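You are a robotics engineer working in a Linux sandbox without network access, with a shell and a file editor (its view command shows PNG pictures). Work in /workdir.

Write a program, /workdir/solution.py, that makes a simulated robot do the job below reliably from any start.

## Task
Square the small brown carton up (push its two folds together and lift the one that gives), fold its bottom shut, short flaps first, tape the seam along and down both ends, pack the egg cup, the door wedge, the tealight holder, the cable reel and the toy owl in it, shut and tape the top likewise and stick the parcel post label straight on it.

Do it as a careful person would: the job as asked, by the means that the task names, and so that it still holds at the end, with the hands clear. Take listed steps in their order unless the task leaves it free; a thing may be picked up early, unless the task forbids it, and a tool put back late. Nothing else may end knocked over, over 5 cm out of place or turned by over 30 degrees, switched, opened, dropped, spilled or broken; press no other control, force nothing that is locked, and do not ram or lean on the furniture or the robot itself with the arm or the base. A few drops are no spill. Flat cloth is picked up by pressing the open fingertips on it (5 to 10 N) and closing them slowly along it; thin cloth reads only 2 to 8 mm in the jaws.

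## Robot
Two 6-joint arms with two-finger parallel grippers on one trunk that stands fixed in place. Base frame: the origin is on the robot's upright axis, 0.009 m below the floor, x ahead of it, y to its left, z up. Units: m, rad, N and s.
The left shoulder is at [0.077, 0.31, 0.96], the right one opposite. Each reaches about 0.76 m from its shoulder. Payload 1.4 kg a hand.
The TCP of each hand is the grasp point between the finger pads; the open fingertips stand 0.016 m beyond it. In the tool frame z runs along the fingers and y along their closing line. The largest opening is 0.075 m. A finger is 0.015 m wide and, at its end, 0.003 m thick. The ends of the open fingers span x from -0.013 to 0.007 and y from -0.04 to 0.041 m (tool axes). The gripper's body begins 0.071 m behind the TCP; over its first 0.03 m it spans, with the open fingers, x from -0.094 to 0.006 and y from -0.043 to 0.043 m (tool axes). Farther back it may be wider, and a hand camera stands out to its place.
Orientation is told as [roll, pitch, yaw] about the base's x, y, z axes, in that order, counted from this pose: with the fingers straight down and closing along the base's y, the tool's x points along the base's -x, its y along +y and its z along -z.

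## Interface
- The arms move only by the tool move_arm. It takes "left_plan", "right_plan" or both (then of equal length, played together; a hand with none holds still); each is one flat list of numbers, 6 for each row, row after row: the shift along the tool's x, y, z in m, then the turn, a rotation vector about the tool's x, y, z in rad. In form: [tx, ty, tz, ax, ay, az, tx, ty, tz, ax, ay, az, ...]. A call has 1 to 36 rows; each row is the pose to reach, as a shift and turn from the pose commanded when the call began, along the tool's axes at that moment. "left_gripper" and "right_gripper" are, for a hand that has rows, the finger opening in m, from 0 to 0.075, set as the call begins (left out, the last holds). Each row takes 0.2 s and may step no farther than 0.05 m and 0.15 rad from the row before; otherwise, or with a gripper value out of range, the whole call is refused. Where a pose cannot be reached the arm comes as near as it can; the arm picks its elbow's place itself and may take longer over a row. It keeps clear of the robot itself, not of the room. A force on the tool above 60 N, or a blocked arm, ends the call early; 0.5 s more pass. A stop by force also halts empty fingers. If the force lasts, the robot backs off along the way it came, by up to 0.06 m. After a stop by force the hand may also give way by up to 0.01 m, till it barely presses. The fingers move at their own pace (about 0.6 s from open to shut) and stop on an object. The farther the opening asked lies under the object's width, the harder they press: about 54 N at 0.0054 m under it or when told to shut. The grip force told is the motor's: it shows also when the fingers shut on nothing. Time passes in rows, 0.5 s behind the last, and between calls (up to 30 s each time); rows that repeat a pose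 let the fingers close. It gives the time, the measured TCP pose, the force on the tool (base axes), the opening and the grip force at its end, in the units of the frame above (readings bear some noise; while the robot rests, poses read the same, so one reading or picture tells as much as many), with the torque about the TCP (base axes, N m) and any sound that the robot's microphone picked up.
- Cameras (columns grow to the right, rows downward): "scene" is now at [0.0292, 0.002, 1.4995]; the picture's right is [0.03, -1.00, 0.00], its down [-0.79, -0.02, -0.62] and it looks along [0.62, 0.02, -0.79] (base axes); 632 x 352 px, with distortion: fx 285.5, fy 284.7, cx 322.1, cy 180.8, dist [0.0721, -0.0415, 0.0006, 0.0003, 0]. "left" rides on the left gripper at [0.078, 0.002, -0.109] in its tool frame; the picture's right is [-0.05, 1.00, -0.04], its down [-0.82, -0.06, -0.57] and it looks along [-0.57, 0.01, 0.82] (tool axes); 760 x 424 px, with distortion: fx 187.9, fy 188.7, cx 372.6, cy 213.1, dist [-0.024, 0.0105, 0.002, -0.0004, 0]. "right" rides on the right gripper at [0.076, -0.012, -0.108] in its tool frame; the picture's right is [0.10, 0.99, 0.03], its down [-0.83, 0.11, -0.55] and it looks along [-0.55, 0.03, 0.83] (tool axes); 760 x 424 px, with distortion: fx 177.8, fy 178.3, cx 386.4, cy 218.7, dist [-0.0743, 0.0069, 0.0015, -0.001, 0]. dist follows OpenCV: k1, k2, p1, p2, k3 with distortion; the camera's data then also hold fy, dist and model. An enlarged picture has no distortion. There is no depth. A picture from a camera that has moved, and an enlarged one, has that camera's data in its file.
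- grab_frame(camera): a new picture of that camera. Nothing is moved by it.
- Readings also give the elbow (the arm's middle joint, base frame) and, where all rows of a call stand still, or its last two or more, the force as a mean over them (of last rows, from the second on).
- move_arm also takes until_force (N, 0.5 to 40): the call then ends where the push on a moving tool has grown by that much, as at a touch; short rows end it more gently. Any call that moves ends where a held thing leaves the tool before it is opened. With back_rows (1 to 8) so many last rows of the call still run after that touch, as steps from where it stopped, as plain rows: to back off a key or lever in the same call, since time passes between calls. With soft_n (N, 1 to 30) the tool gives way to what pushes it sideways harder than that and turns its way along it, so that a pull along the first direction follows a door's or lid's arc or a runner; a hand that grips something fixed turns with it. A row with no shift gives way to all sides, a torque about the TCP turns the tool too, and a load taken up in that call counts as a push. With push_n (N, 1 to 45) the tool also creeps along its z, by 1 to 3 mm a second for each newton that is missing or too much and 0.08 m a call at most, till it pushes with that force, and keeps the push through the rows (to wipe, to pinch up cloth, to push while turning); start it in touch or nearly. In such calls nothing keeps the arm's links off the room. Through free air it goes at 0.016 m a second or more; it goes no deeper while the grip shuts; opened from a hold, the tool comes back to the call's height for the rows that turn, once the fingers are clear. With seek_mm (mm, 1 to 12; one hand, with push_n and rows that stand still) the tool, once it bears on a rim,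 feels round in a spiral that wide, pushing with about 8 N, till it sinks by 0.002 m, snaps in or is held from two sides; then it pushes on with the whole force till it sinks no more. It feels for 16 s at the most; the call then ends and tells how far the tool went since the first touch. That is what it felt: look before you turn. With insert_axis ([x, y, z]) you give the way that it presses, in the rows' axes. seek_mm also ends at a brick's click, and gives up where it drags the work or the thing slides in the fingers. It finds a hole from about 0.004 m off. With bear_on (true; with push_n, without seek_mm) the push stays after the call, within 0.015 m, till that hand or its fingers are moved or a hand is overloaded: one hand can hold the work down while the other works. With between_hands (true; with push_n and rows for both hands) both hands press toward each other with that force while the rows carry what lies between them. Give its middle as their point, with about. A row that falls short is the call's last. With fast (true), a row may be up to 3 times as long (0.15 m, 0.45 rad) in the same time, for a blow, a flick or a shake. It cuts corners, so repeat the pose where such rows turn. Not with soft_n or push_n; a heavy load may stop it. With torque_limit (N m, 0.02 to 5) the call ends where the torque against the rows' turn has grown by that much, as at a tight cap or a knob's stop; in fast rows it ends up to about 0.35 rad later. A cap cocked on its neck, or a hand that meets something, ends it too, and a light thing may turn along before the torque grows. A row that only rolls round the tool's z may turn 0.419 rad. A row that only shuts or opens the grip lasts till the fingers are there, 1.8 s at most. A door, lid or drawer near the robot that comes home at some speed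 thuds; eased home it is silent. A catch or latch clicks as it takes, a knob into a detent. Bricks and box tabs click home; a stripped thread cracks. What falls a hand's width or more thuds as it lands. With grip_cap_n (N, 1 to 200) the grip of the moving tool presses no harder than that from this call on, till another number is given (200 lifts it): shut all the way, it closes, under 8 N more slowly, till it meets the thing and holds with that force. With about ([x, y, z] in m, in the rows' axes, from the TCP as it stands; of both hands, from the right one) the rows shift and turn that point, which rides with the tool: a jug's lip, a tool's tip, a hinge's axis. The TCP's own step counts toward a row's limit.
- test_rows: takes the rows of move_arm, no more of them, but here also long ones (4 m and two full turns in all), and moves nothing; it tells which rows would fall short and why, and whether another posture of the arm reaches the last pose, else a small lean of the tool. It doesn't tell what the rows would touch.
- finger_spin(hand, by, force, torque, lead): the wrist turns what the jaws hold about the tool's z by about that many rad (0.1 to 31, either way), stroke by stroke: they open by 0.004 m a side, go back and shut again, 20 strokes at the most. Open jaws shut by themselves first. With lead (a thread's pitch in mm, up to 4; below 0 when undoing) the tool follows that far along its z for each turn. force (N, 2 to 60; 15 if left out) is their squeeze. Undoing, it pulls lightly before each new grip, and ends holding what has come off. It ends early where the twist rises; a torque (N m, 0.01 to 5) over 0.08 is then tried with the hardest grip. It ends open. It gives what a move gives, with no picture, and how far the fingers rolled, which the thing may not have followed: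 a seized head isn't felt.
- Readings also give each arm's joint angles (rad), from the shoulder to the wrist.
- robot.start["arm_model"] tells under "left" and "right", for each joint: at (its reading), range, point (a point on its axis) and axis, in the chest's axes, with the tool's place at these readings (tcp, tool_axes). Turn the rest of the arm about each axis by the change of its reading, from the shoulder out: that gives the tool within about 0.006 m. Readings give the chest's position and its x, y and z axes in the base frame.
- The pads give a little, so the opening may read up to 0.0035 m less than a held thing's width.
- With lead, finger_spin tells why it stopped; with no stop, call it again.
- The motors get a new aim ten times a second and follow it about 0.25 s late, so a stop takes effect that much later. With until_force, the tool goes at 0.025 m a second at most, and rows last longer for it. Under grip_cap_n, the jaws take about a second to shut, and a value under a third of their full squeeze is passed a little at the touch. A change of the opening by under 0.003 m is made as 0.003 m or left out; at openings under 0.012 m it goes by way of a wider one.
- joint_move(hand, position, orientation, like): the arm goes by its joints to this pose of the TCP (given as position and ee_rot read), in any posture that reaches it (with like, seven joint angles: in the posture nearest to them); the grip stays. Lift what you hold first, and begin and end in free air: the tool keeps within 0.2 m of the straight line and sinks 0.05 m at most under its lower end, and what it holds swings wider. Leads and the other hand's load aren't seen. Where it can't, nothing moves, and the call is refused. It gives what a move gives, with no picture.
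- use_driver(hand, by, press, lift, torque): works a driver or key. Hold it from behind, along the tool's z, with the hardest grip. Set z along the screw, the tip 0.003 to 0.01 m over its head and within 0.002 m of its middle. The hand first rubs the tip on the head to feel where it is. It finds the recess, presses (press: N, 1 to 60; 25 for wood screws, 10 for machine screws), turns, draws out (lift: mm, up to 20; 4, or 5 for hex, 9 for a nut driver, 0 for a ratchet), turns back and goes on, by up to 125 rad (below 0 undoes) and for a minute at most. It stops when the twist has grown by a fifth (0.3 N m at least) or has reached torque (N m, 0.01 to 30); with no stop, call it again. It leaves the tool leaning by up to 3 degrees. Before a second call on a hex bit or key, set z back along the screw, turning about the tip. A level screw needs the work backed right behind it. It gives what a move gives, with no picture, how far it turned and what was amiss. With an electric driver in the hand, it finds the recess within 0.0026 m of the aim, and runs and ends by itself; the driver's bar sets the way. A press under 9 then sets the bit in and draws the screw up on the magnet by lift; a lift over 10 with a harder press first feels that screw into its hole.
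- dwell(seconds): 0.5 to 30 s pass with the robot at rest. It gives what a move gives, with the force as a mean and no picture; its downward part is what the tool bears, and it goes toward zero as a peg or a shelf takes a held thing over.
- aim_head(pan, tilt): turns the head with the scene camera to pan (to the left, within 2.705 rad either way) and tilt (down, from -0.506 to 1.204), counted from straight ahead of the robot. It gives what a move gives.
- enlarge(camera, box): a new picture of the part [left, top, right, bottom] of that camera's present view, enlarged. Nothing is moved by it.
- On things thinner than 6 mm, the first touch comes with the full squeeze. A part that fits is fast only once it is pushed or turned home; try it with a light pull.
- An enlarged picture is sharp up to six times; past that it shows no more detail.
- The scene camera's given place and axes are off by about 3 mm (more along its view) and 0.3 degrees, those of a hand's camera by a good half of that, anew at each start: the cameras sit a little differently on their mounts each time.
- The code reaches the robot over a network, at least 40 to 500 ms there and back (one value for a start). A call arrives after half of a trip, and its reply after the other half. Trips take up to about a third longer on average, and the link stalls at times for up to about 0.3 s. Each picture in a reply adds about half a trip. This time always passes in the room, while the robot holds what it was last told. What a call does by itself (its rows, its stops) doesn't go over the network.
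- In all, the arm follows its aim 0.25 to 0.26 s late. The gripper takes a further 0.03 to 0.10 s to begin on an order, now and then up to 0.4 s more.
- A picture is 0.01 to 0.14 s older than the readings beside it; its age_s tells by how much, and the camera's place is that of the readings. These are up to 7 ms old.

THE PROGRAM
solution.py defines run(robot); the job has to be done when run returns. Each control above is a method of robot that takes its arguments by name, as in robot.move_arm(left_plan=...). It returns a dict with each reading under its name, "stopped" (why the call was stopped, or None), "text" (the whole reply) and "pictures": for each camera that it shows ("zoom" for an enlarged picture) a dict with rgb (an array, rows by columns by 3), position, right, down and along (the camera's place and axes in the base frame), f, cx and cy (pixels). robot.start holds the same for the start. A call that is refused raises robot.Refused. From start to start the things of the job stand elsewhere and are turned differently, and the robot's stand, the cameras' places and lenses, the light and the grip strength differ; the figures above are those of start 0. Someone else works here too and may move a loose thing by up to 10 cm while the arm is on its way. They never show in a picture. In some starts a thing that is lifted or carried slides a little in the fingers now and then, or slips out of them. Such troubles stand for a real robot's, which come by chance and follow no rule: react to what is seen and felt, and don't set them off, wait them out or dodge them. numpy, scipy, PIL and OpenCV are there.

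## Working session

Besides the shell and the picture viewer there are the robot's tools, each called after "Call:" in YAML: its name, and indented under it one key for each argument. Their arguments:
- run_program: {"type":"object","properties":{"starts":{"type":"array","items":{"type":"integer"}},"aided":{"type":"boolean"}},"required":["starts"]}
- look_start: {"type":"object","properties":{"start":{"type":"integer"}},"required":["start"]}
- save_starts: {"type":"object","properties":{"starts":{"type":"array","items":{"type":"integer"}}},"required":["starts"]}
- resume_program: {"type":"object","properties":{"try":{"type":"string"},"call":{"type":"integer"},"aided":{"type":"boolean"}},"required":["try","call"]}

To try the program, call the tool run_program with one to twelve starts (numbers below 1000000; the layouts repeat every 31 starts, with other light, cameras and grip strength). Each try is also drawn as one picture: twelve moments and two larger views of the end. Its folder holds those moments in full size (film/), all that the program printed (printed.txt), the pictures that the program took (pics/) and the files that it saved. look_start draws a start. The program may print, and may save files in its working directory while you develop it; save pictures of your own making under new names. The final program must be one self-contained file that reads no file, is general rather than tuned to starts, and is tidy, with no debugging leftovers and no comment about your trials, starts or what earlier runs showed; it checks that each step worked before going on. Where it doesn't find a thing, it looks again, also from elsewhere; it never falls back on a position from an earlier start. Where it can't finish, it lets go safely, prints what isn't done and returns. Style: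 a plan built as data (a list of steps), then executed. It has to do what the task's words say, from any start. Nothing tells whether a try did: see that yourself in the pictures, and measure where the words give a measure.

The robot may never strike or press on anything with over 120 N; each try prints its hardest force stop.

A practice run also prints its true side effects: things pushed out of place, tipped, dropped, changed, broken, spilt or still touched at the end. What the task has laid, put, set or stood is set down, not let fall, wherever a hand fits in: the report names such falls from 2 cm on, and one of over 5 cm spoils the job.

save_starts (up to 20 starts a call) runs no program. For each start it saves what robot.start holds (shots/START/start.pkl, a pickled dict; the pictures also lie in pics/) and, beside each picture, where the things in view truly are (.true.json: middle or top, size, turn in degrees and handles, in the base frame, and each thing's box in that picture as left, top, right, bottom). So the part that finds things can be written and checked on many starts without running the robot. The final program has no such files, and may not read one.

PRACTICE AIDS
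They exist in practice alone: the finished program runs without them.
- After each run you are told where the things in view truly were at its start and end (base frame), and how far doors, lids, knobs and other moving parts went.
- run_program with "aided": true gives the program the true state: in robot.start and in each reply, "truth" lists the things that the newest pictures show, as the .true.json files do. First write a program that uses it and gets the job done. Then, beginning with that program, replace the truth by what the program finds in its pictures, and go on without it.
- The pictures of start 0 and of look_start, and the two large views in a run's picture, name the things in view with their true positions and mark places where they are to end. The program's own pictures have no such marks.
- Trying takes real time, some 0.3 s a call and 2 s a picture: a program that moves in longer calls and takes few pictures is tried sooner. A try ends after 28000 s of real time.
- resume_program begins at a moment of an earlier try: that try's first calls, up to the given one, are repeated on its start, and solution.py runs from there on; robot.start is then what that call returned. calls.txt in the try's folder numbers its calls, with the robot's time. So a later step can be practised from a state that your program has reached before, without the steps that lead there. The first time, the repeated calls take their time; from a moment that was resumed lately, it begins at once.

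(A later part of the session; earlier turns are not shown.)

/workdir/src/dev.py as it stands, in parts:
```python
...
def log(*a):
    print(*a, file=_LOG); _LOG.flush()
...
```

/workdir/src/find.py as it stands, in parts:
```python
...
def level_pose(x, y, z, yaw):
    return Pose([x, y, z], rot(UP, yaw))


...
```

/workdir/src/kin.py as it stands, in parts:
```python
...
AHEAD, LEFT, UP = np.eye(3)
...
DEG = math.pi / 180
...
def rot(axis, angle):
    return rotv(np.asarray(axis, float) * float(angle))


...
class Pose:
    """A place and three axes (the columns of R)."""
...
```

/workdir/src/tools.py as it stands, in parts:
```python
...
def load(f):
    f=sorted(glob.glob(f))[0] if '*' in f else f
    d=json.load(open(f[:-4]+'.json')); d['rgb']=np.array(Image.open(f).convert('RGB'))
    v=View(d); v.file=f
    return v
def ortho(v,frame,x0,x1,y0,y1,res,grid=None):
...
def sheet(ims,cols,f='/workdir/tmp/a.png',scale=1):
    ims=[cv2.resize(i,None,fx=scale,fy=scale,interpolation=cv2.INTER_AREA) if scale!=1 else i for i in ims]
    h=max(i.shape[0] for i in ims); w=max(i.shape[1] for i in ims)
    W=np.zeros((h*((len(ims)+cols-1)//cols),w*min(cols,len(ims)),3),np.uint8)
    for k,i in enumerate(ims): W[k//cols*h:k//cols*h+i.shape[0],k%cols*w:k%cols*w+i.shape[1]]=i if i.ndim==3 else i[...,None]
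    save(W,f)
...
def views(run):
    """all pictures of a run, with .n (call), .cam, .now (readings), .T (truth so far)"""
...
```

```bash
cd /workdir && cat src/touch.py src/carry.py src/pack.py src/label.py
```

```text
from find import *  # LOCAL

# ---------------------------------------------------------------- choosing how to hold the hands

TIP = vec(0, 0, 0.011)
TIP_RADIUS = 0.006
UNREACHED = 1000.0


def all_turns(spacing=14 * DEG):
    """Tool axes, evenly spread, with the fingers anywhere from straight down to level."""
    turns = []
    for tilt in np.arange(0.5, 7) * spacing:
        for yaw in np.linspace(-math.pi, math.pi, round(2 * math.pi * math.sin(tilt) / spacing), endpoint=False):
            z = leaning(heading(yaw), tilt)
            turns += [axes(z, rot(z, roll) @ -heading(yaw)) for roll in np.arange(16) * math.pi / 8]
    return np.array(turns)


TURNS = all_turns()


def shortfall(value, wanted):
    return np.maximum(1 - value / wanted, 0) ** 2


def strain(rig, hand, p, R, opening=0.0, boxes=(), ignore=()):
    """The postures for these poses, and how awkward each is: near the arm's limits, these boxes or anything else.

    The fingertips may touch the boxes. The rig's whim makes a repeated attempt choose differently."""
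    q, slack = rig.arm[hand].solve(p, R)
    cost, kept = np.full(len(q), UNREACHED), slack > 0.02
    if kept.any():
        cost[kept] = 1.5 * shortfall(slack[kept], 0.3) + 2 * shortfall(rig.room(hand, q[kept], opening, ignore), 0.02)
    if kept.any() and boxes:
        middles, radii = rig.balls(hand, q[kept], opening)
        gaps = np.min([box.distance(middles) for box in boxes], 0) - radii
        cost[kept] += shortfall(gaps[:, np.r_[2:9, 11:18]].min(1), 0.008) + 2 * shortfall(gaps[:, 18:].min(1), 0.02)
    return q, cost + rig.whim * rig.random.random(len(q))


def rate(rig, hand, options, poses, opening=0.0, scenes=None, ignore=()):
    """The options' own costs, with how ill poses(*option) suit the arm added to them."""
    costs = []
    for k, column in enumerate(zip(*(poses(*option) for option in options))):
        p, R = np.array([pose.p for pose in column]), np.array([pose.R for pose in column])
        costs.append(strain(rig, hand, p, R, opening, scenes[k] if scenes else (), ignore)[1])
    rig.costs = np.array(costs)  # DEV
    return np.max(costs, 0) + 0.3 * np.mean(costs, 0) + list(options.values())


def choose(rig, hand, options, *rating):
    """The best rated of the options, and its cost."""
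    total = rate(rig, hand, options, *rating)
    log_choice(hand, list(options)[total.argmin()], total.min(), rig.costs[:, total.argmin()])  # DEV
    return list(options)[total.argmin()], total.min()


class Touch:
    """The shut fingers push on a point: with their tips, or with a flank just behind the tips if it is on an edge."""
    FLANKS = unit([[-.72, .1, -.69], [-.72, -.1, -.69], [0, .2, -1], [0, -.2, -1]])

    def __init__(self, point, force, on_edge=False):
        self.point, self.force, self.on_edge = point, force, on_edge

    def choices(self, rig, hand, boxes, ignore, keep=400):
        """The best poses for it, with their postures, balls and costs."""
        p = self.point - TIP_RADIUS * unit(self.force) - TURNS @ TIP
        q, cost = strain(rig, hand, p, TURNS, 0.0, boxes, ignore)
        push = unit(self.force) @ TURNS
        cost += 5 * (push @ self.FLANKS.T).max(1) ** 2 + 0.3 * (1 + TURNS[:, 2, 2]) if self.on_edge else 0.3 * (1 - push[:, 2])
        best = np.argsort(cost)[:keep]
        if cost[best[0]] >= UNREACHED:
            raise Failed('the %s arm cannot reach there' % hand)
        middles, radii = rig.balls(hand, q[best], 0.0)
        return dict(p=p[best], R=TURNS[best], q=q[best], cost=cost[best], middles=middles, radii=radii)


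def cheapest(rig, choices, others):
    """The cheapest smooth way through the stages' choices that stays off the other arm's balls."""
    total, steps = 0, []
    for k, choice in enumerate(choices):
        if k:
            sums = total + 2 * (((choice['q'][:, None] - choices[k - 1]['q']) * [1, .5, .5, 1, 1, .6]) ** 2).sum(-1)
            steps.append(sums.argmin(1))
            total = sums.min(1)
        total = total + choice['cost']
        if others:
            total = total + 3 * shortfall(rig.apart((choice['middles'], choice['radii']), others[k]), 0.055)
    picks = [int(total.argmin())]
    for step in steps[::-1]:
        picks.insert(0, step[picks[0]])
    return total.min(), picks


def steer(rig, touches, scenes, ignore=()):
    """An aim for each touch of one hand or both; scenes holds the boxes that are about at each."""
    ignore = ('carton', *ignore) + (('arm',) if len(touches) == 2 else ())
    choices = {h: [t.choices(rig, h, boxes, ignore) for t, boxes in zip(touches[h], scenes)] for h in touches}
    results = []
    for order in itertools.permutations(touches):
        picks, costs, others = {}, {}, None
        for h in order * len(order):
            costs[h], picks[h] = cheapest(rig, choices[h], others)
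            others = [(c['middles'][i], c['radii']) for c, i in zip(choices[h], picks[h])]
        results.append((sum(costs.values()), picks))
    picks = min(results, key=lambda r: r[0])[1]
    log('steer %.1f' % min(r[0] for r in results), *[h[0] + ' ' + ','.join('%.0f' % (10 * c['cost'][i]) for c, i in zip(choices[h], picks[h])) for h in touches])  # DEV
    return {h: [Aim(Pose(c['p'][i], c['R'][i]), t.force) for t, c, i in zip(touches[h], choices[h], picks[h])]
            for h in touches}


def eased(aim, gap=0.0):
    """An aim without its force, drawn back by this gap."""
    return aim.moved(-gap * unit(aim.force))


def fingertips(point, z, x):
    """The pose with the ends of the fingers at this point."""
    return Pose(point, axes(z, x)).back(0.016)


def viewing_postures(rig, hand, points, side=UP, boxes=()):
    """Postures, best first, in which the hand's camera sees these points from near by and from about this side."""
    arm, view, middle = rig.arm[hand], rig.camera[hand], points.mean(0)
    postures = rig.random.uniform([-1.3, -.5, .8, -1.3, -1.3, -1.8], [1.3, 1.1, 2.6, 1.3, 1.3, 1.8], (60000, 6))
    p, R = arm.chain(postures)[:2]
    away = p + R @ view.mount.p - middle
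    postures = postures[(norm(away) < 0.5) & (unit(away) @ side > 0.55 + 0.3 * bool(boxes)) & ((unit(away) * R[..., 2]).sum(1) < -0.4)][:1500]
    rated = []
    for q in postures[rig.room(hand, postures) > 0.05] if len(postures) else ():
        view.pose, view.arms = arm.forward(q) * view.mount, rig.balls(hand, q)
        seen = view.shows(points, 15) & ~hidden(view, points) & (ray_depths(view.pose.p, points - view.pose.p, boxes) > 0.97)
        rated.append((seen.mean() - norm(view.pose.p - middle), q))
    if len(rated) < 6:
        raise Failed('the %s hand finds no place to look from' % hand)
    log('viewing', hand, len(rated), '%.2f' % max(r[0] for r in rated))  # DEV
    return np.array([q for _, q in sorted(rated, key=lambda r: -r[0])])
from fold import *  # LOCAL

# ---------------------------------------------------------------- taking things up and laying them down


def take_up(bench, hand, name, find, grip, width, squeeze):
    """Comes over a thing, looks once more from there, and lifts it. grip(thing) is the hand's pose on what find() gave."""
    rig, pose, opening = bench.rig, grip(find()), min(0.075, width + 0.03)
    rig.travel(hand, pose.moved(0.07 * UP), opening)
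    planned, pose = pose, grip(find(hand))
    log('hover', name, np.round((pose.p - planned.p) * 1000), '%.1f' % (pose.angle_to(planned) / DEG))  # DEV
    require(norm(pose.p - planned.p) < 0.02 and pose.angle_to(planned) < 20 * DEG, 'the %s has been moved' % name)
    rig.move({hand: pose.moved(0.04 * UP)}, step=0.015)
    rig.true_up(hand)
    rig.move({hand: pose}, step=0.012, rest=1)
    rig.grip(hand, 0, 7, grip_cap_n=squeeze)
    log('take', hand, name, rig.width(hand), '%.4f' % width, np.round((rig.pose(hand).p - pose.p) * 1000))  # DEV
    if abs(rig.width(hand) - width) > 0.3 * width:
        rig.grip(hand, opening)
        raise Failed('the %s is not in the hand' % name)
    bench.hold(hand, name, pose)
    rig.move({hand: pose.moved(0.07 * UP)}, step=0.015, rest=1)


def lay_down(bench, hand, pose):
    """Sets what the hand holds down on the table, with the hand in this pose."""
    rig = bench.rig
    rig.travel(hand, pose.moved(0.05 * UP))
    bench.confirm_load(hand)
    rig.move({hand: pose.moved(-0.003 * UP)}, step=0.008, rest=1)
    bench.let_go(hand, pose)
    rig.move({hand: pose.moved(-0.002 * UP)}, rest=2)
    rig.grip(hand, min(0.075, rig.width(hand) + 0.035))
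    rig.move({hand: pose.moved(0.075 * UP)}, step=0.015)
from tape import *  # LOCAL

# ---------------------------------------------------------------- packing

# Where each thing goes on the carton's floor, the tilt at which the hand fits in with it there,
# and how high over its foot the fingertips can still hold it, which keeps them off the tray's rim.
SLOTS = {'egg cup': (0.005, -0.008, 0, 0.014), 'door wedge': (0.053, 0.034, 30, 0.013), 'tealight holder': (-0.056, -0.034, 32, 0.008),
         'cable reel': (0.058, -0.032, 32, 0.012), 'toy owl': (-0.04, 0.038, 22, 0.011)}


def gripping(item, yaw, tilt, roll=0, height=0.009, along=0.0):
    """The hand on a thing from above, tilted toward its camera's side, which faces this yaw in the thing's axes."""
    side = item.pose.R @ heading(yaw * DEG)
    R = rot(side, roll * DEG) @ axes(leaning(-side, tilt * DEG), side)
    height = max(height, 0.003 + abs(R[2, 1]) * (item.half[1] + 0.015))
    return Pose(item.pose.at(along, 0, height - 0.016 * R[2, 2] - item.half[2]), R)


def grip_yaws(bench, name, item):
    """The sides that a thing can be taken from, each with how little room the fingertips have there."""
    yaws, others = {}, [box for other, box in bench.items.items() if other != name]
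    for yaw in (0, 180) if item.half[0] > 1.5 * item.half[1] else range(0, 360, 15):
        tips = item.pose.at(np.outer((-1, 1), (item.half[1] + 0.014) * heading((yaw + 90) * DEG)))
        gaps = [np.maximum(box.distance(tips), norm((tips - box.pose.p)[:, :2]) - box.half[0]).min() for box in others]
        gaps.append(abs((bench.tray.half - np.abs(bench.tray.pose.local(tips)))[:, :2].min()) if bench.tray.distance(item.pose.p) > 0.03
                    else max(0, (bench.tray.half - np.abs(bench.tray.pose.local(tips)))[:, :2].min()))
        yaws[yaw] = min(shortfall(min(gaps), 0.012), 2)
    return yaws, others


def grip_for_packing(bench, name, item):
    """The right hand's best side for a thing, at the tilt that it is packed with, and its cost."""
    tilt, (yaws, others) = SLOTS[name][2], grip_yaws(bench, name, item)
    return choose(bench.rig, 'right', {(yaw, tilt): cost for yaw, cost in yaws.items()},
                  lambda *o: [gripping(item, *o), gripping(item, *o).moved(0.07 * UP)], 0.075, [others] * 2, ('table', 'tray', 'arm', *ITEMS))


def take_item(bench, hand, name, *grip):
    take_up(bench, hand, name, lambda hand=None: bench.find_item(name, hand), lambda item: gripping(item, *grip),
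            2 * bench.items[name].half[1], 14)


def pass_over(bench, name):
    """The left hand sets a thing down where the right one reaches it."""
    rig, item = bench.rig, bench.items[name]
    yaws, others = grip_yaws(bench, name, item)
    spot = bench.free_spot(bench.packing_spot + (0.01, 0.22), 0.07, 0.06, [name])
    hold = SLOTS[name][3], 0.8 * (item.half[1] - item.half[0])

    def set_down(turn):
        return Box(level_pose(*spot, bench.level + item.half[2], turn * DEG), item.half)

    def best(options, pose):
        return choose(rig, 'left', options, lambda *o: [pose(*o), pose(*o).moved(0.07 * UP)], 0.075,
                      [others + rig.obstacles['table'] + [bench.tray]] * 2, ('table', 'tray', 'arm', *ITEMS))[0]

    grip = best({(yaw, tilt, roll, *hold): abs(tilt - 15) / 100 + abs(roll) / 30 + yaws[yaw]
                 for yaw in yaws for tilt in range(-20, 56, 6) for roll in range(-40, 41, 10)}, lambda *o: gripping(item, *o))
    turn, = best({(turn - grip[0],): grip_for_packing(bench, name, set_down(turn))[1] for turn in range(45, 256, 15)},
                 lambda turn: gripping(set_down(turn), *grip))
    take_item(bench, 'left', name, *grip)
    lay_down(bench, 'left', gripping(set_down(turn), *grip))
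    rig.park()


def way_in(bench, pose):
    """Poses that lead down to this one in the carton, keeping the hand off its flaps as far as there is room."""
    rig, carton = bench.rig, bench.carton
    middles, radii = rig.balls('right', rig.arm['right'].inverse([pose])[0][0])
    local, inner = carton.pose.local(middles), vec(Carton.LENGTH, Carton.WIDTH) / 2
    way = []
    for lift, margins in ((0.2, (.03, .03)), (0.16, (.03, .03)), (0.125, (.02, .03)), (0.09, (.02, .02)), (0.06, (.02, .01))):
        low = local[:, 2] - radii + min(lift, 0.16) < Carton.HEIGHT / 2 + Carton.FLAP + 0.02
        least = margins - inner - (local[low, :2] - radii[low, None]).min(0)
        most = inner - margins - (local[low, :2] + radii[low, None]).max(0)
        shift = np.where(least < most, np.clip(0, least, most), (least + most) / 2)
        way.append(pose.moved(carton.pose.R @ np.r_[shift, lift]))
    return way + [pose.moved(0.045 * UP), pose.moved(-0.003 * UP)]


def put_in(bench, name):
    rig, carton, half = bench.rig, bench.carton, bench.items[name].half
    x, y, tilt, _ = SLOTS[name]
    slot = Box(Pose(np.r_[carton.pose.at(x, y, 0)[:2], bench.level + 0.008 + half[2]], carton.lid().R), half)
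    way = way_in(bench, gripping(slot, 180 * (x > 0), tilt).turned(carton.pose.R[:, 0], 4.5 * y))
    rig.travel('right', way[0])
    bench.confirm_carton()
    bench.confirm_load('right')
    gone = way[:1]
    try:
        for pose in way[1:]:
            rig.move({'right': pose}, step=0.012, rest=1)
            state(bench, np.round((rig.pose('right').p - pose.p) * 1000))  # DEV
            require(rig.pose('right').p[2] < pose.p[2] + 0.018, 'the hand has caught on the carton')
            gone.append(pose)
        rig.grip('right', min(0.075, rig.width('right') + 0.012))
        bench.let_go('right', way[-1])
    finally:
        rig.move({'right': gone[::-1]}, step=0.015)


def is_packed(bench, name):
    """Whether the right hand's camera sees the thing in the carton."""
    carton = bench.carton
    floor = carton.pose.at([(x, y, -0.02) for x in (-0.07, 0, 0.07) for y in (-0.04, 0.04)])
    view = bench.hand_view('right', floor, UP, carton.panels())
    bench.rig.park()
    found = patches(view, opened(coloured(view, bench.level, ITEMS[name][0]), 3), floor[0, 2], 0.0003, 0.008)
    log('packed?', name, [(np.round(carton.pose.local(p.pose.p)[:2], 3), round(p.area, 4)) for p in found], true_item(bench, name))  # DEV
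    return any(np.all(np.abs(carton.pose.local(patch.pose.p)[:2]) < (0.115, 0.08)) for patch in found)


def pack(bench, name):
    if not (bench.attempt and is_packed(bench, name)):
        set_carton(bench, bench.packing_spot, ACROSS, 0.035)
        bench.rig.park()
        grip, cost = grip_for_packing(bench, name, bench.find_item(name))
        if cost > 0.6:
            pass_over(bench, name)
            grip, cost = grip_for_packing(bench, name, bench.find_item(name))
        take_item(bench, 'right', name, *grip)
        bench.find_carton()
        put_in(bench, name)
        require(is_packed(bench, name), 'the %s is not to be seen in the carton' % name)
    del bench.items[name]
    bench.rig.obstacles.pop(name, None)
    bench.find_carton()
from pack import *  # LOCAL

# ---------------------------------------------------------------- the label

LABEL_BITE = 0.014


def label_grip(label, side, slant, pitch, slope=0):
    """The hand on the label's end, which it bends up by pitch, while the label rises by slope from its other end."""
    point = label.at(LABEL_LENGTH / 2, 0, 0) - (LABEL_LENGTH - LABEL_BITE) * leaning(label.R[:, 0], (90 - slope) * DEG)
    R = label.R @ rot(LEFT, pitch * DEG) @ rot(UP, slant * DEG)
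    return fingertips(point, R[:, 0], side * R[:, 1])


def label_place(lid, end, flap):
    return lid * Pose([0, 0.033 * flap, 0], rot(UP, end * DEG))


def plan_label(bench, label, turns):
    """The hand, grip, place and turn of the carton that suit both taking the label and laying it."""
    rig, lid, plans = bench.rig, bench.carton.lid(), []
    for hand, side, slant in itertools.product(HANDS, (1, -1), (0, -20, 20, -40, 40)):
        def taking(pitch):
            pose = label_grip(label, side, slant, pitch)
            return [pose.moved(-0.035 * label.R[:, 0]), pose, label_grip(label, side, slant, pitch, 50).moved(0.04 * UP)]

        def laying(pitch, end, flap, turn):
            place = label_place(lid.turned(UP, turn * DEG), end, flap)
            pose = label_grip(place, side, slant, pitch, 5)
            return [label_grip(place, side, slant, pitch, pitch + 15).moved(0.03 * UP), pose, pose.back(0.04)]

        take, first = choose(rig, hand, {(pitch,): pitch / 100 for pitch in (4, 12, 20, 28, 36)}, taking, 0.036,
                             [rig.obstacles['feeder']] * 3, ('feeder', 'arm'))
        options = {(pitch, end, flap, turn): pitch / 100 + (flap > 0) / 10 + (turn != 0) * 5
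                   for pitch, end, flap, turn in itertools.product((22, 32, 42), (0, 180), (-1, 1), turns)
                   if rig.arm[hand].side * heading(bearing(lid.R[:, 0]) + (turn + end) * DEG)[1] > -0.2}
        lay, second = choose(rig, hand, options, laying, 0.015, None, ('carton', 'arm'))
        plans.append((first + second + abs(slant) / 150, hand, (side, slant), take[0], lay))
    log('label plan', min(plans))  # DEV
    return min(plans)[1:]


def peel_label(bench, hand, *grip):
    rig, label = bench.rig, bench.label
    pose = label_grip(label, *grip)
    rig.travel(hand, pose.moved(-0.035 * label.R[:, 0]), 0.036)
    seen = bench.see_label() or label
    require(norm(seen.p - label.p) < 0.015, 'the label has been moved')
    rig.true_up(hand)
    rig.move({hand: pose}, step=0.01, rest=1)
    rig.grip(hand, 0, 6, grip_cap_n=30)
    rig.move({hand: [label_grip(label, *grip, slope) for slope in (15, 30, 50)]}, step=0.006)
    rig.move({hand: rig.aim[hand].moved(0.04 * UP)}, step=0.006, rest=1)
    bench.load[hand] = 'label'
    rig.held[hand] = np.c_[rig.aim[hand].local([label.at(u, v, 0.097 - u) for u in (0.045, 0.015) for v in (-0.02, 0.02)]), [0.025] * 4]


def dabs(aims):
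    """Presses on one spot after another; wiping would drag the carton along."""
    return [row for aim in aims for row in (eased(aim, 0.012), eased(aim), aim, aim, aim, eased(aim), eased(aim, 0.012))]


def lay_label(bench, hand, grip, pitch, end, flap):
    """Lays the label on, free end first; the other hand presses it down and pins it while the fingers draw out."""
    rig, presser, place = bench.rig, OTHER[hand], label_place(bench.carton.lid(), end, flap)
    rig.travel(hand, label_grip(place, *grip, pitch, pitch + 15).moved(0.03 * UP))
    if bench.see_label():
        bench.load[hand] = rig.held[hand] = None
        raise Failed('the label has stayed on its feeder')
    bench.confirm_carton()
    rig.true_up(hand)
    rig.held[hand] = None
    rig.move({hand: [label_grip(place, *grip, pitch, slope) for slope in np.linspace(pitch + 15, 4, 5)]}, step=0.006, rest=1)
    spots = [Touch(place.at(u, 0, 0), -8 * UP) for u in np.linspace(0.05, -0.05, 8)]
    aims = steer(rig, {presser: spots[:5]}, [bench.carton.panels()] * 5)[presser]
    bring(rig, {presser: eased(aims[0], 0.025)})
    rig.move({presser: dabs(aims)[:-2] + [Aim(aims[-1], -20 * UP)]}, step=0.008, rest=1)
    rig.grip(hand, 0.012)
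    bench.load[hand] = None
    rig.move({hand: rig.aim[hand].back(0.05)}, step=0.004, rest=1)
    rig.park(hand)
    rest = [Aim(aims[-1].moved(spot.point - spots[4].point), spot.force) for spot in spots[4:]]
    rig.move({presser: dabs(rest)[4:] + [eased(rest[-1], 0.04)]}, step=0.008)
    rig.park()


def label_on_lid(bench):
    lid = bench.find_carton().lid()
    label = see_label(bench.view_of(lid.p, 0.25), bench.level, lid.p[2], lid.R[:, 0])
    return lid.inv() * label if label and norm(label.p - lid.p) < 0.09 else None


def stick_label(bench):
    if not (bench.attempt and 'label' not in bench.load.values() and label_on_lid(bench)):
        if 'label' not in bench.load.values():
            turn = plan_label(bench, bench.find_label(), range(-90, 90, 15))[-1][-1]
            set_carton(bench, bench.spot, bearing(bench.carton.pose.R[:, 0]) + turn * DEG, 0.03)
            bench.rig.park()
            bench.find_carton()
            hand, grip, pitch, lay = plan_label(bench, bench.find_label(), [0])
            bench.label_plan = hand, grip, *lay[:3]
            peel_label(bench, hand, *grip, pitch)
        lay_label(bench, *bench.label_plan)
    label = label_on_lid(bench)
    log('label on lid', label)  # DEV
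    require(label and abs(bearing(label.R[:, 0])) < 10 * DEG, 'the label does not lie straight on the carton')
```

```bash
cd /workdir && cat src/tools.py | head -80; cat lg; cat zs | head -40; cat dry; cat sub.py
```

```text
"""offline helpers"""
import sys, json, glob, pickle, os, time
sys.path.insert(0,'/workdir/src')
from rig import *
from PIL import Image
np.set_printoptions(precision=4,suppress=True,linewidth=170)
Pose.__repr__ = lambda s: '[%.4f %.4f %.4f | %.1f %.1f %.1f]' % (*s.p, *np.degrees(to_rpy(s.R)))
ARM={h:Arm(h) for h in HANDS}
def load(f):
    f=sorted(glob.glob(f))[0] if '*' in f else f
    d=json.load(open(f[:-4]+'.json')); d['rgb']=np.array(Image.open(f).convert('RGB'))
    v=View(d); v.file=f
    return v
def ortho(v,frame,x0,x1,y0,y1,res,grid=None):
    xs=np.arange(x0,x1,res); ys=np.arange(y1,y0,-res)
    X,Y=np.meshgrid(xs,ys)
    uv=v.project(frame.at(np.stack([X,Y,0*X],-1))).astype(np.float32)
    im=cv2.remap(v.rgb,uv[...,0],uv[...,1],cv2.INTER_CUBIC)
    if grid:
        o=im.copy()
        for x in np.arange(np.ceil(x0/grid),x1/grid):
            c=int(round((x*grid-x0)/res)); cv2.line(o,(c,0),(c,im.shape[0]),(255,255,255),1); cv2.putText(im,'%d'%round(x*grid*1000),(c+1,10),0,0.33,(255,255,0))
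        for y in np.arange(np.ceil(y0/grid),y1/grid):
            c=int(round((y1-y*grid)/res)); cv2.line(o,(0,c),(im.shape[1],c),(255,255,255),1); cv2.putText(im,'%d'%round(y*grid*1000),(1,c-1),0,0.33,(255,255,0))
        im=(0.8*im+0.2*o).astype(np.uint8)
    return im
def save(im,f='/workdir/tmp/a.png'): Image.fromarray(im).save(f)
def sheet(ims,cols,f='/workdir/tmp/a.png',scale=1):
    ims=[cv2.resize(i,None,fx=scale,fy=scale,interpolation=cv2.INTER_AREA) if scale!=1 else i for i in ims]
    h=max(i.shape[0] for i in ims); w=max(i.shape[1] for i in ims)
    W=np.zeros((h*((len(ims)+cols-1)//cols),w*min(cols,len(ims)),3),np.uint8)
    for k,i in enumerate(ims): W[k//cols*h:k//cols*h+i.shape[0],k%cols*w:k%cols*w+i.shape[1]]=i if i.ndim==3 else i[...,None]
    save(W,f)
def rundir(run): return sorted(glob.glob('/workdir/runs/%s*'%run if 'start' not in run else '/workdir/runs/'+run))[0]
def recs(run):
    out=[]
    with open(rundir(run)+'/rec.pkl','rb') as f:
        while True:
            try: out.append(pickle.load(f))
            except EOFError: return out
def short(n): return n.replace('small brown carton ', '').replace('small brown ', '')
def views(run):
    """all pictures of a run, with .n (call), .cam, .now (readings), .T (truth so far)"""
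    fs=[f for f in sorted(glob.glob(rundir(run)+'/pics/*.png'),key=lambda f:int(os.path.basename(f).split('_')[0])) if not os.path.basename(f).startswith('000')]
    rs=recs(run); k=sum(r['name'] in('grab_frame','enlarge') for r in rs)
    out=[];now=None;T={}
    metas=[(f,json.load(open(f[:-4]+'.json'))) for f in fs]; i=0
    for r in rs:
        if 'left_position' in r: now=r
        for t in r.get('truth',[]): T[short(t['name'])]=dict(t,n=r['n'])
        if r['name'] in('grab_frame','enlarge'):
            c=list(r['cams'].values())[0]
            j=next((j for j in range(i,len(metas)) if abs(metas[j][1]['f']-c['f'])<.01 and abs(metas[j][1]['cx']-c['cx'])<.01 and np.allclose(metas[j][1]['position'],c['position'],atol=1e-5)),None)
            if j is None: continue
            i=j+1
            v=load(metas[j][0]); v.n=r['n']; v.cam=r['args']['camera']; v.now=now; v.T=dict(T); v.zoom=r['name']=='enlarge'
            if v.cam in HANDS and now:
                v.mount=P(now,v.cam).inv()*v.pose; v.q=ARM[v.cam].joints(now[v.cam+'_joint angles']); v.pose=ARM[v.cam].forward(v.q+r['offset'][v.cam])*v.mount
            if now: v.arms=arms_of(now,r['offset'])
            out.append(v)
    return out
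def P(r,h): return Pose(r[h+'_position'],from_rpy(r[h+'_ee_rot']))
def start(n): return pickle.load(open(f'/workdir/shots/{n}/start.pkl','rb'))
def truth(n):
    T={}
    for f in glob.glob(f'/workdir/shots/{n}/pics/*.true.json'):
        for t in json.load(open(f))['things']: T[short(t['name'])]=t
    return T
from see import *
def arms_of(now,off=None):
    b=[ARM[h].balls(ARM[h].joints(now[h+'_joint angles'])+(0 if off is None else off[h]),now[h+'_gripper_width']) for h in HANDS]
    return np.vstack([x[0] for x in b]),np.concatenate([x[1] for x in b])
def draw(v,boxes,im=None,col=(255,0,0)):
    im=v.rgb.copy() if im is None else im
    o,p,n=outline(v,boxes,0.004)
    if len(o):
      for u in v.project(on_boxes(boxes,o,p)): cv2.circle(im,(int(round(u[0])),int(round(u[1]))),0,col,-1)
    return im
#!/bin/bash
# lg [run] [width] : the log without plain calls (A=regex keeps these angles, e.g. A=lw or A=.bf)
d=$(ls -d runs/${1:-}* | tail -1); [ -d runs/$1 ] && d=runs/$1; echo $d; grep -v '^#[0-9]* [a-z_]* t=\|^     [lr] \|^viewing' $d/log.txt | sed -E "s/\b(${A:-zzz}):/\1=/g; s/ ?\b[a-z]{2,3}:-?[0-9]+\??//g; s/np.float64|array//g; s/(-?[0-9]+)\.([] ,])/\1\2/g; s/-0\b([] ,])/0\1/g; s/\[ +/[/g; s/\| -?180.0 -?0.0//; s/(0\.[0-9]{3})[0-9]+( |\])/\1\2/g" | tr -s ' ' | cut -c1-${2:-200}
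#!/usr/bin/env python3
"""zs run cols width [first last]: sheet of the run's pictures (zooms only unless ALL=1)"""
import sys,os; sys.path.insert(0,'/workdir/src')
from tools import *
os.system('rm -f tmp/a.png'); a=sys.argv; run=a[1] if a[1]!='-' else os.path.basename(sorted(glob.glob('runs/*'))[-1])
vs=[v for v in views(run) if (v.zoom or os.environ.get('ALL')) and (len(a)<5 or int(a[4])<=v.n<=int(a[5]))]
w=int(a[3]); ims=[]
for v in vs:
    im=cv2.resize(v.rgb,(w,w*v.h//v.w),interpolation=cv2.INTER_AREA); cv2.putText(im,str(v.n),(2,12),0,.45,(255,255,0)); ims.append(im)
sheet(ims,int(a[2])); print(len(ims))
#!/bin/bash
# [LIM=steer limit CL=choice limit] dry [starts]: kinematic dry runs of solution.py; lists costly choices and failures
export OMP_NUM_THREADS=1 OPENBLAS_NUM_THREADS=1
S=${@:-$(seq 0 30)}
echo $S | tr ' ' '\n' | xargs -P2 -I{} sh -c 'rm -f /workdir/tmp/fake{}/log.txt; python3 /workdir/src/fake.py {} 2>&1 | tail -4 | cut -c1-150 > /workdir/tmp/dry{}.txt'
python3 - $S <<'P'
import sys,re,os
for s in sys.argv[1:]:
    last=open(f'tmp/dry{s}.txt').read().strip().split('\n')[-1]; out=[]; step=''
    if 'no data' in last: continue
    for l in open(f'tmp/fake{s}/log.txt'):
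        l=re.sub(r'np.float64|\| -?180.0 -?0.0','',l.strip()); l=re.sub(r'(\.\d\d)\d+',r'\1',l); l=re.sub(r' +',' ',l)
        m=re.match(r'choose (?!grip_for).*?\] ([\d.]+)|squaring.* ([\d.]+)$|label plan \(+([\d.]+)',l)
        if l.startswith('====='): step=' '.join(l.split()[1:5])
        elif m and float(m.group(m.lastindex))>float(os.environ.get('CL',1.5)): out.append(l.replace('choose ',''))
        elif l.startswith('steer') and float(l.split()[1])>float(os.environ.get('LIM',20)) or re.search('^XXXXX|Error|^SOFT',l): out.append(step+': '+l)
    print(last.split(' sim')[0] if not out and ' sim' in last else last,*[chr(10)+'  '+o[:150] for o in list(dict.fromkeys(out))[:6]])
P
def sub(f,a,b,n=1):
    f='/workdir/src/'+f+'.py'; s=open(f).read(); assert a in s,(f,a); open(f,'w').write(s.replace(a,b) if n==0 else s.replace(a,b,n))
```

```bash
cd /workdir && cat > tmp/v.py <<'E'
import sys; sys.path.insert(0,'src')
from tools import *
vs=views('060_start12')
print([(v.n,v.cam,v.zoom) for v in vs if v.n>660])
sel=[v for v in vs if v.n in (684,686)]
h=[v for v in views('059_start12') if v.n==202]
pickle.dump(sel+h+[v for v in vs if v.n>686],open('tmp/gunviews.pkl','wb'))
sheet([v.rgb for v in sel+h],2,scale=0.8)
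print(sel[-1].T['blue tape gun'])
E
python3 tmp/v.py
```

```text
[(662, 'scene', True), (664, 'right', False), (665, 'scene', True), (667, 'scene', True), (668, 'scene', True), (679, 'scene', True), (680, 'scene', True), (683, 'scene', True), (684, 'scene', True), (685, 'scene', True), (686, 'scene', True), (688, 'left', False), (691, 'right', False), (693, 'scene', True), (694, 'scene', True), (695, 'scene', True), (696, 'scene', True), (697, 'scene', True), (699, 'left', False), (702, 'right', False), (704, 'scene', True), (705, 'scene', True)]
{'name': 'blue tape gun', 'centre': [0.555, -0.633, 0.76], 'size': [0.307, 0.125, 0.058], 'yaw': -143.0, 'tilt': 176, 'foot_top_z': [0.72, 0.8], 'handles': [[0.64, -0.591, 0.754]], 'n': 681}
```

View /workdir/tmp/a.png

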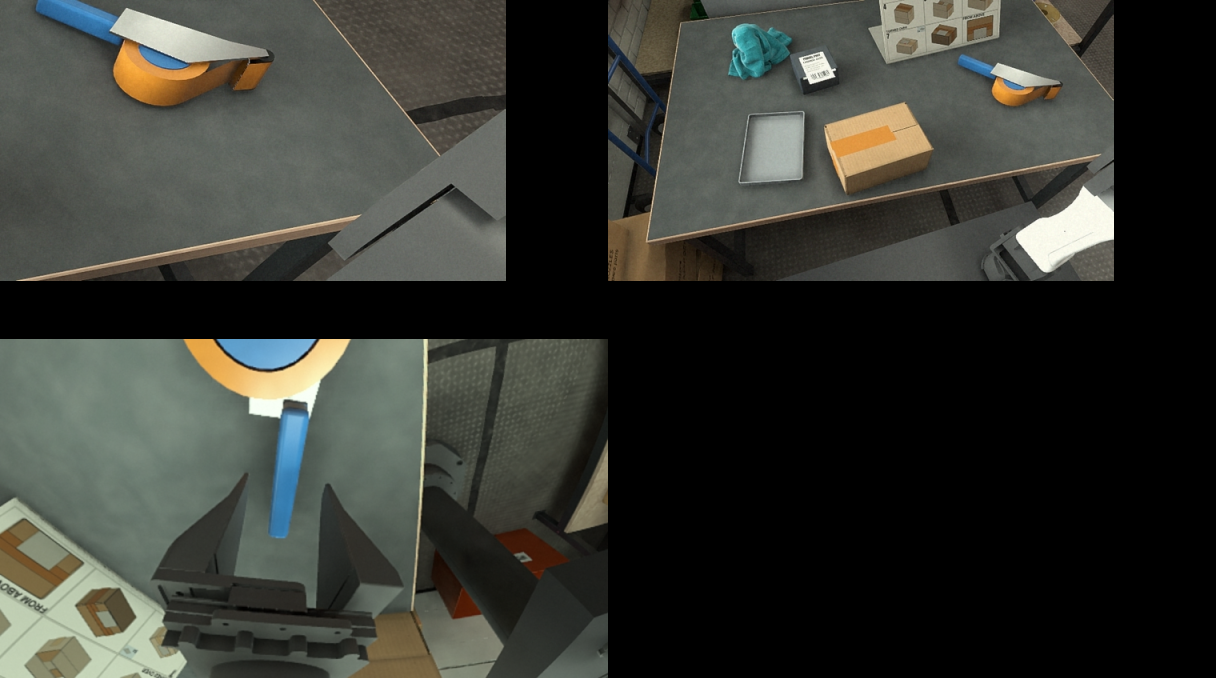

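```bash
cd /workdir && cat > tmp/v.py <<'E'
import sys; sys.path.insert(0,'src')
from tools import *
import find; find.log=print
from find import *
vs=pickle.load(open('tmp/gunviews.pkl','rb'))
print([(v.n,v.cam) for v in vs])
print([l for l in open('runs/058_start12/log.txt') if l.startswith('bias')])
g=level_pose(.64,-.591,.735+.029,-143*DEG)*Pose([0,0,0],rot(AHEAD,math.pi))
ims=[]
for v in (vs[0],vs[4]):
    ims.append(ortho(v,g*Pose([0,0,-.026]),-.09,.27,-.07,.1,.0005,.02))
ims.append(vs[4].rgb[:340,:720])
sheet(ims,2)
E
python3 tmp/v.py
```

```text
[(684, 'scene'), (686, 'scene'), (202, 'right'), (688, 'left'), (691, 'right'), (693, 'scene'), (694, 'scene'), (695, 'scene'), (696, 'scene'), (697, 'scene'), (699, 'left'), (702, 'right'), (704, 'scene'), (705, 'scene')]
[]
```

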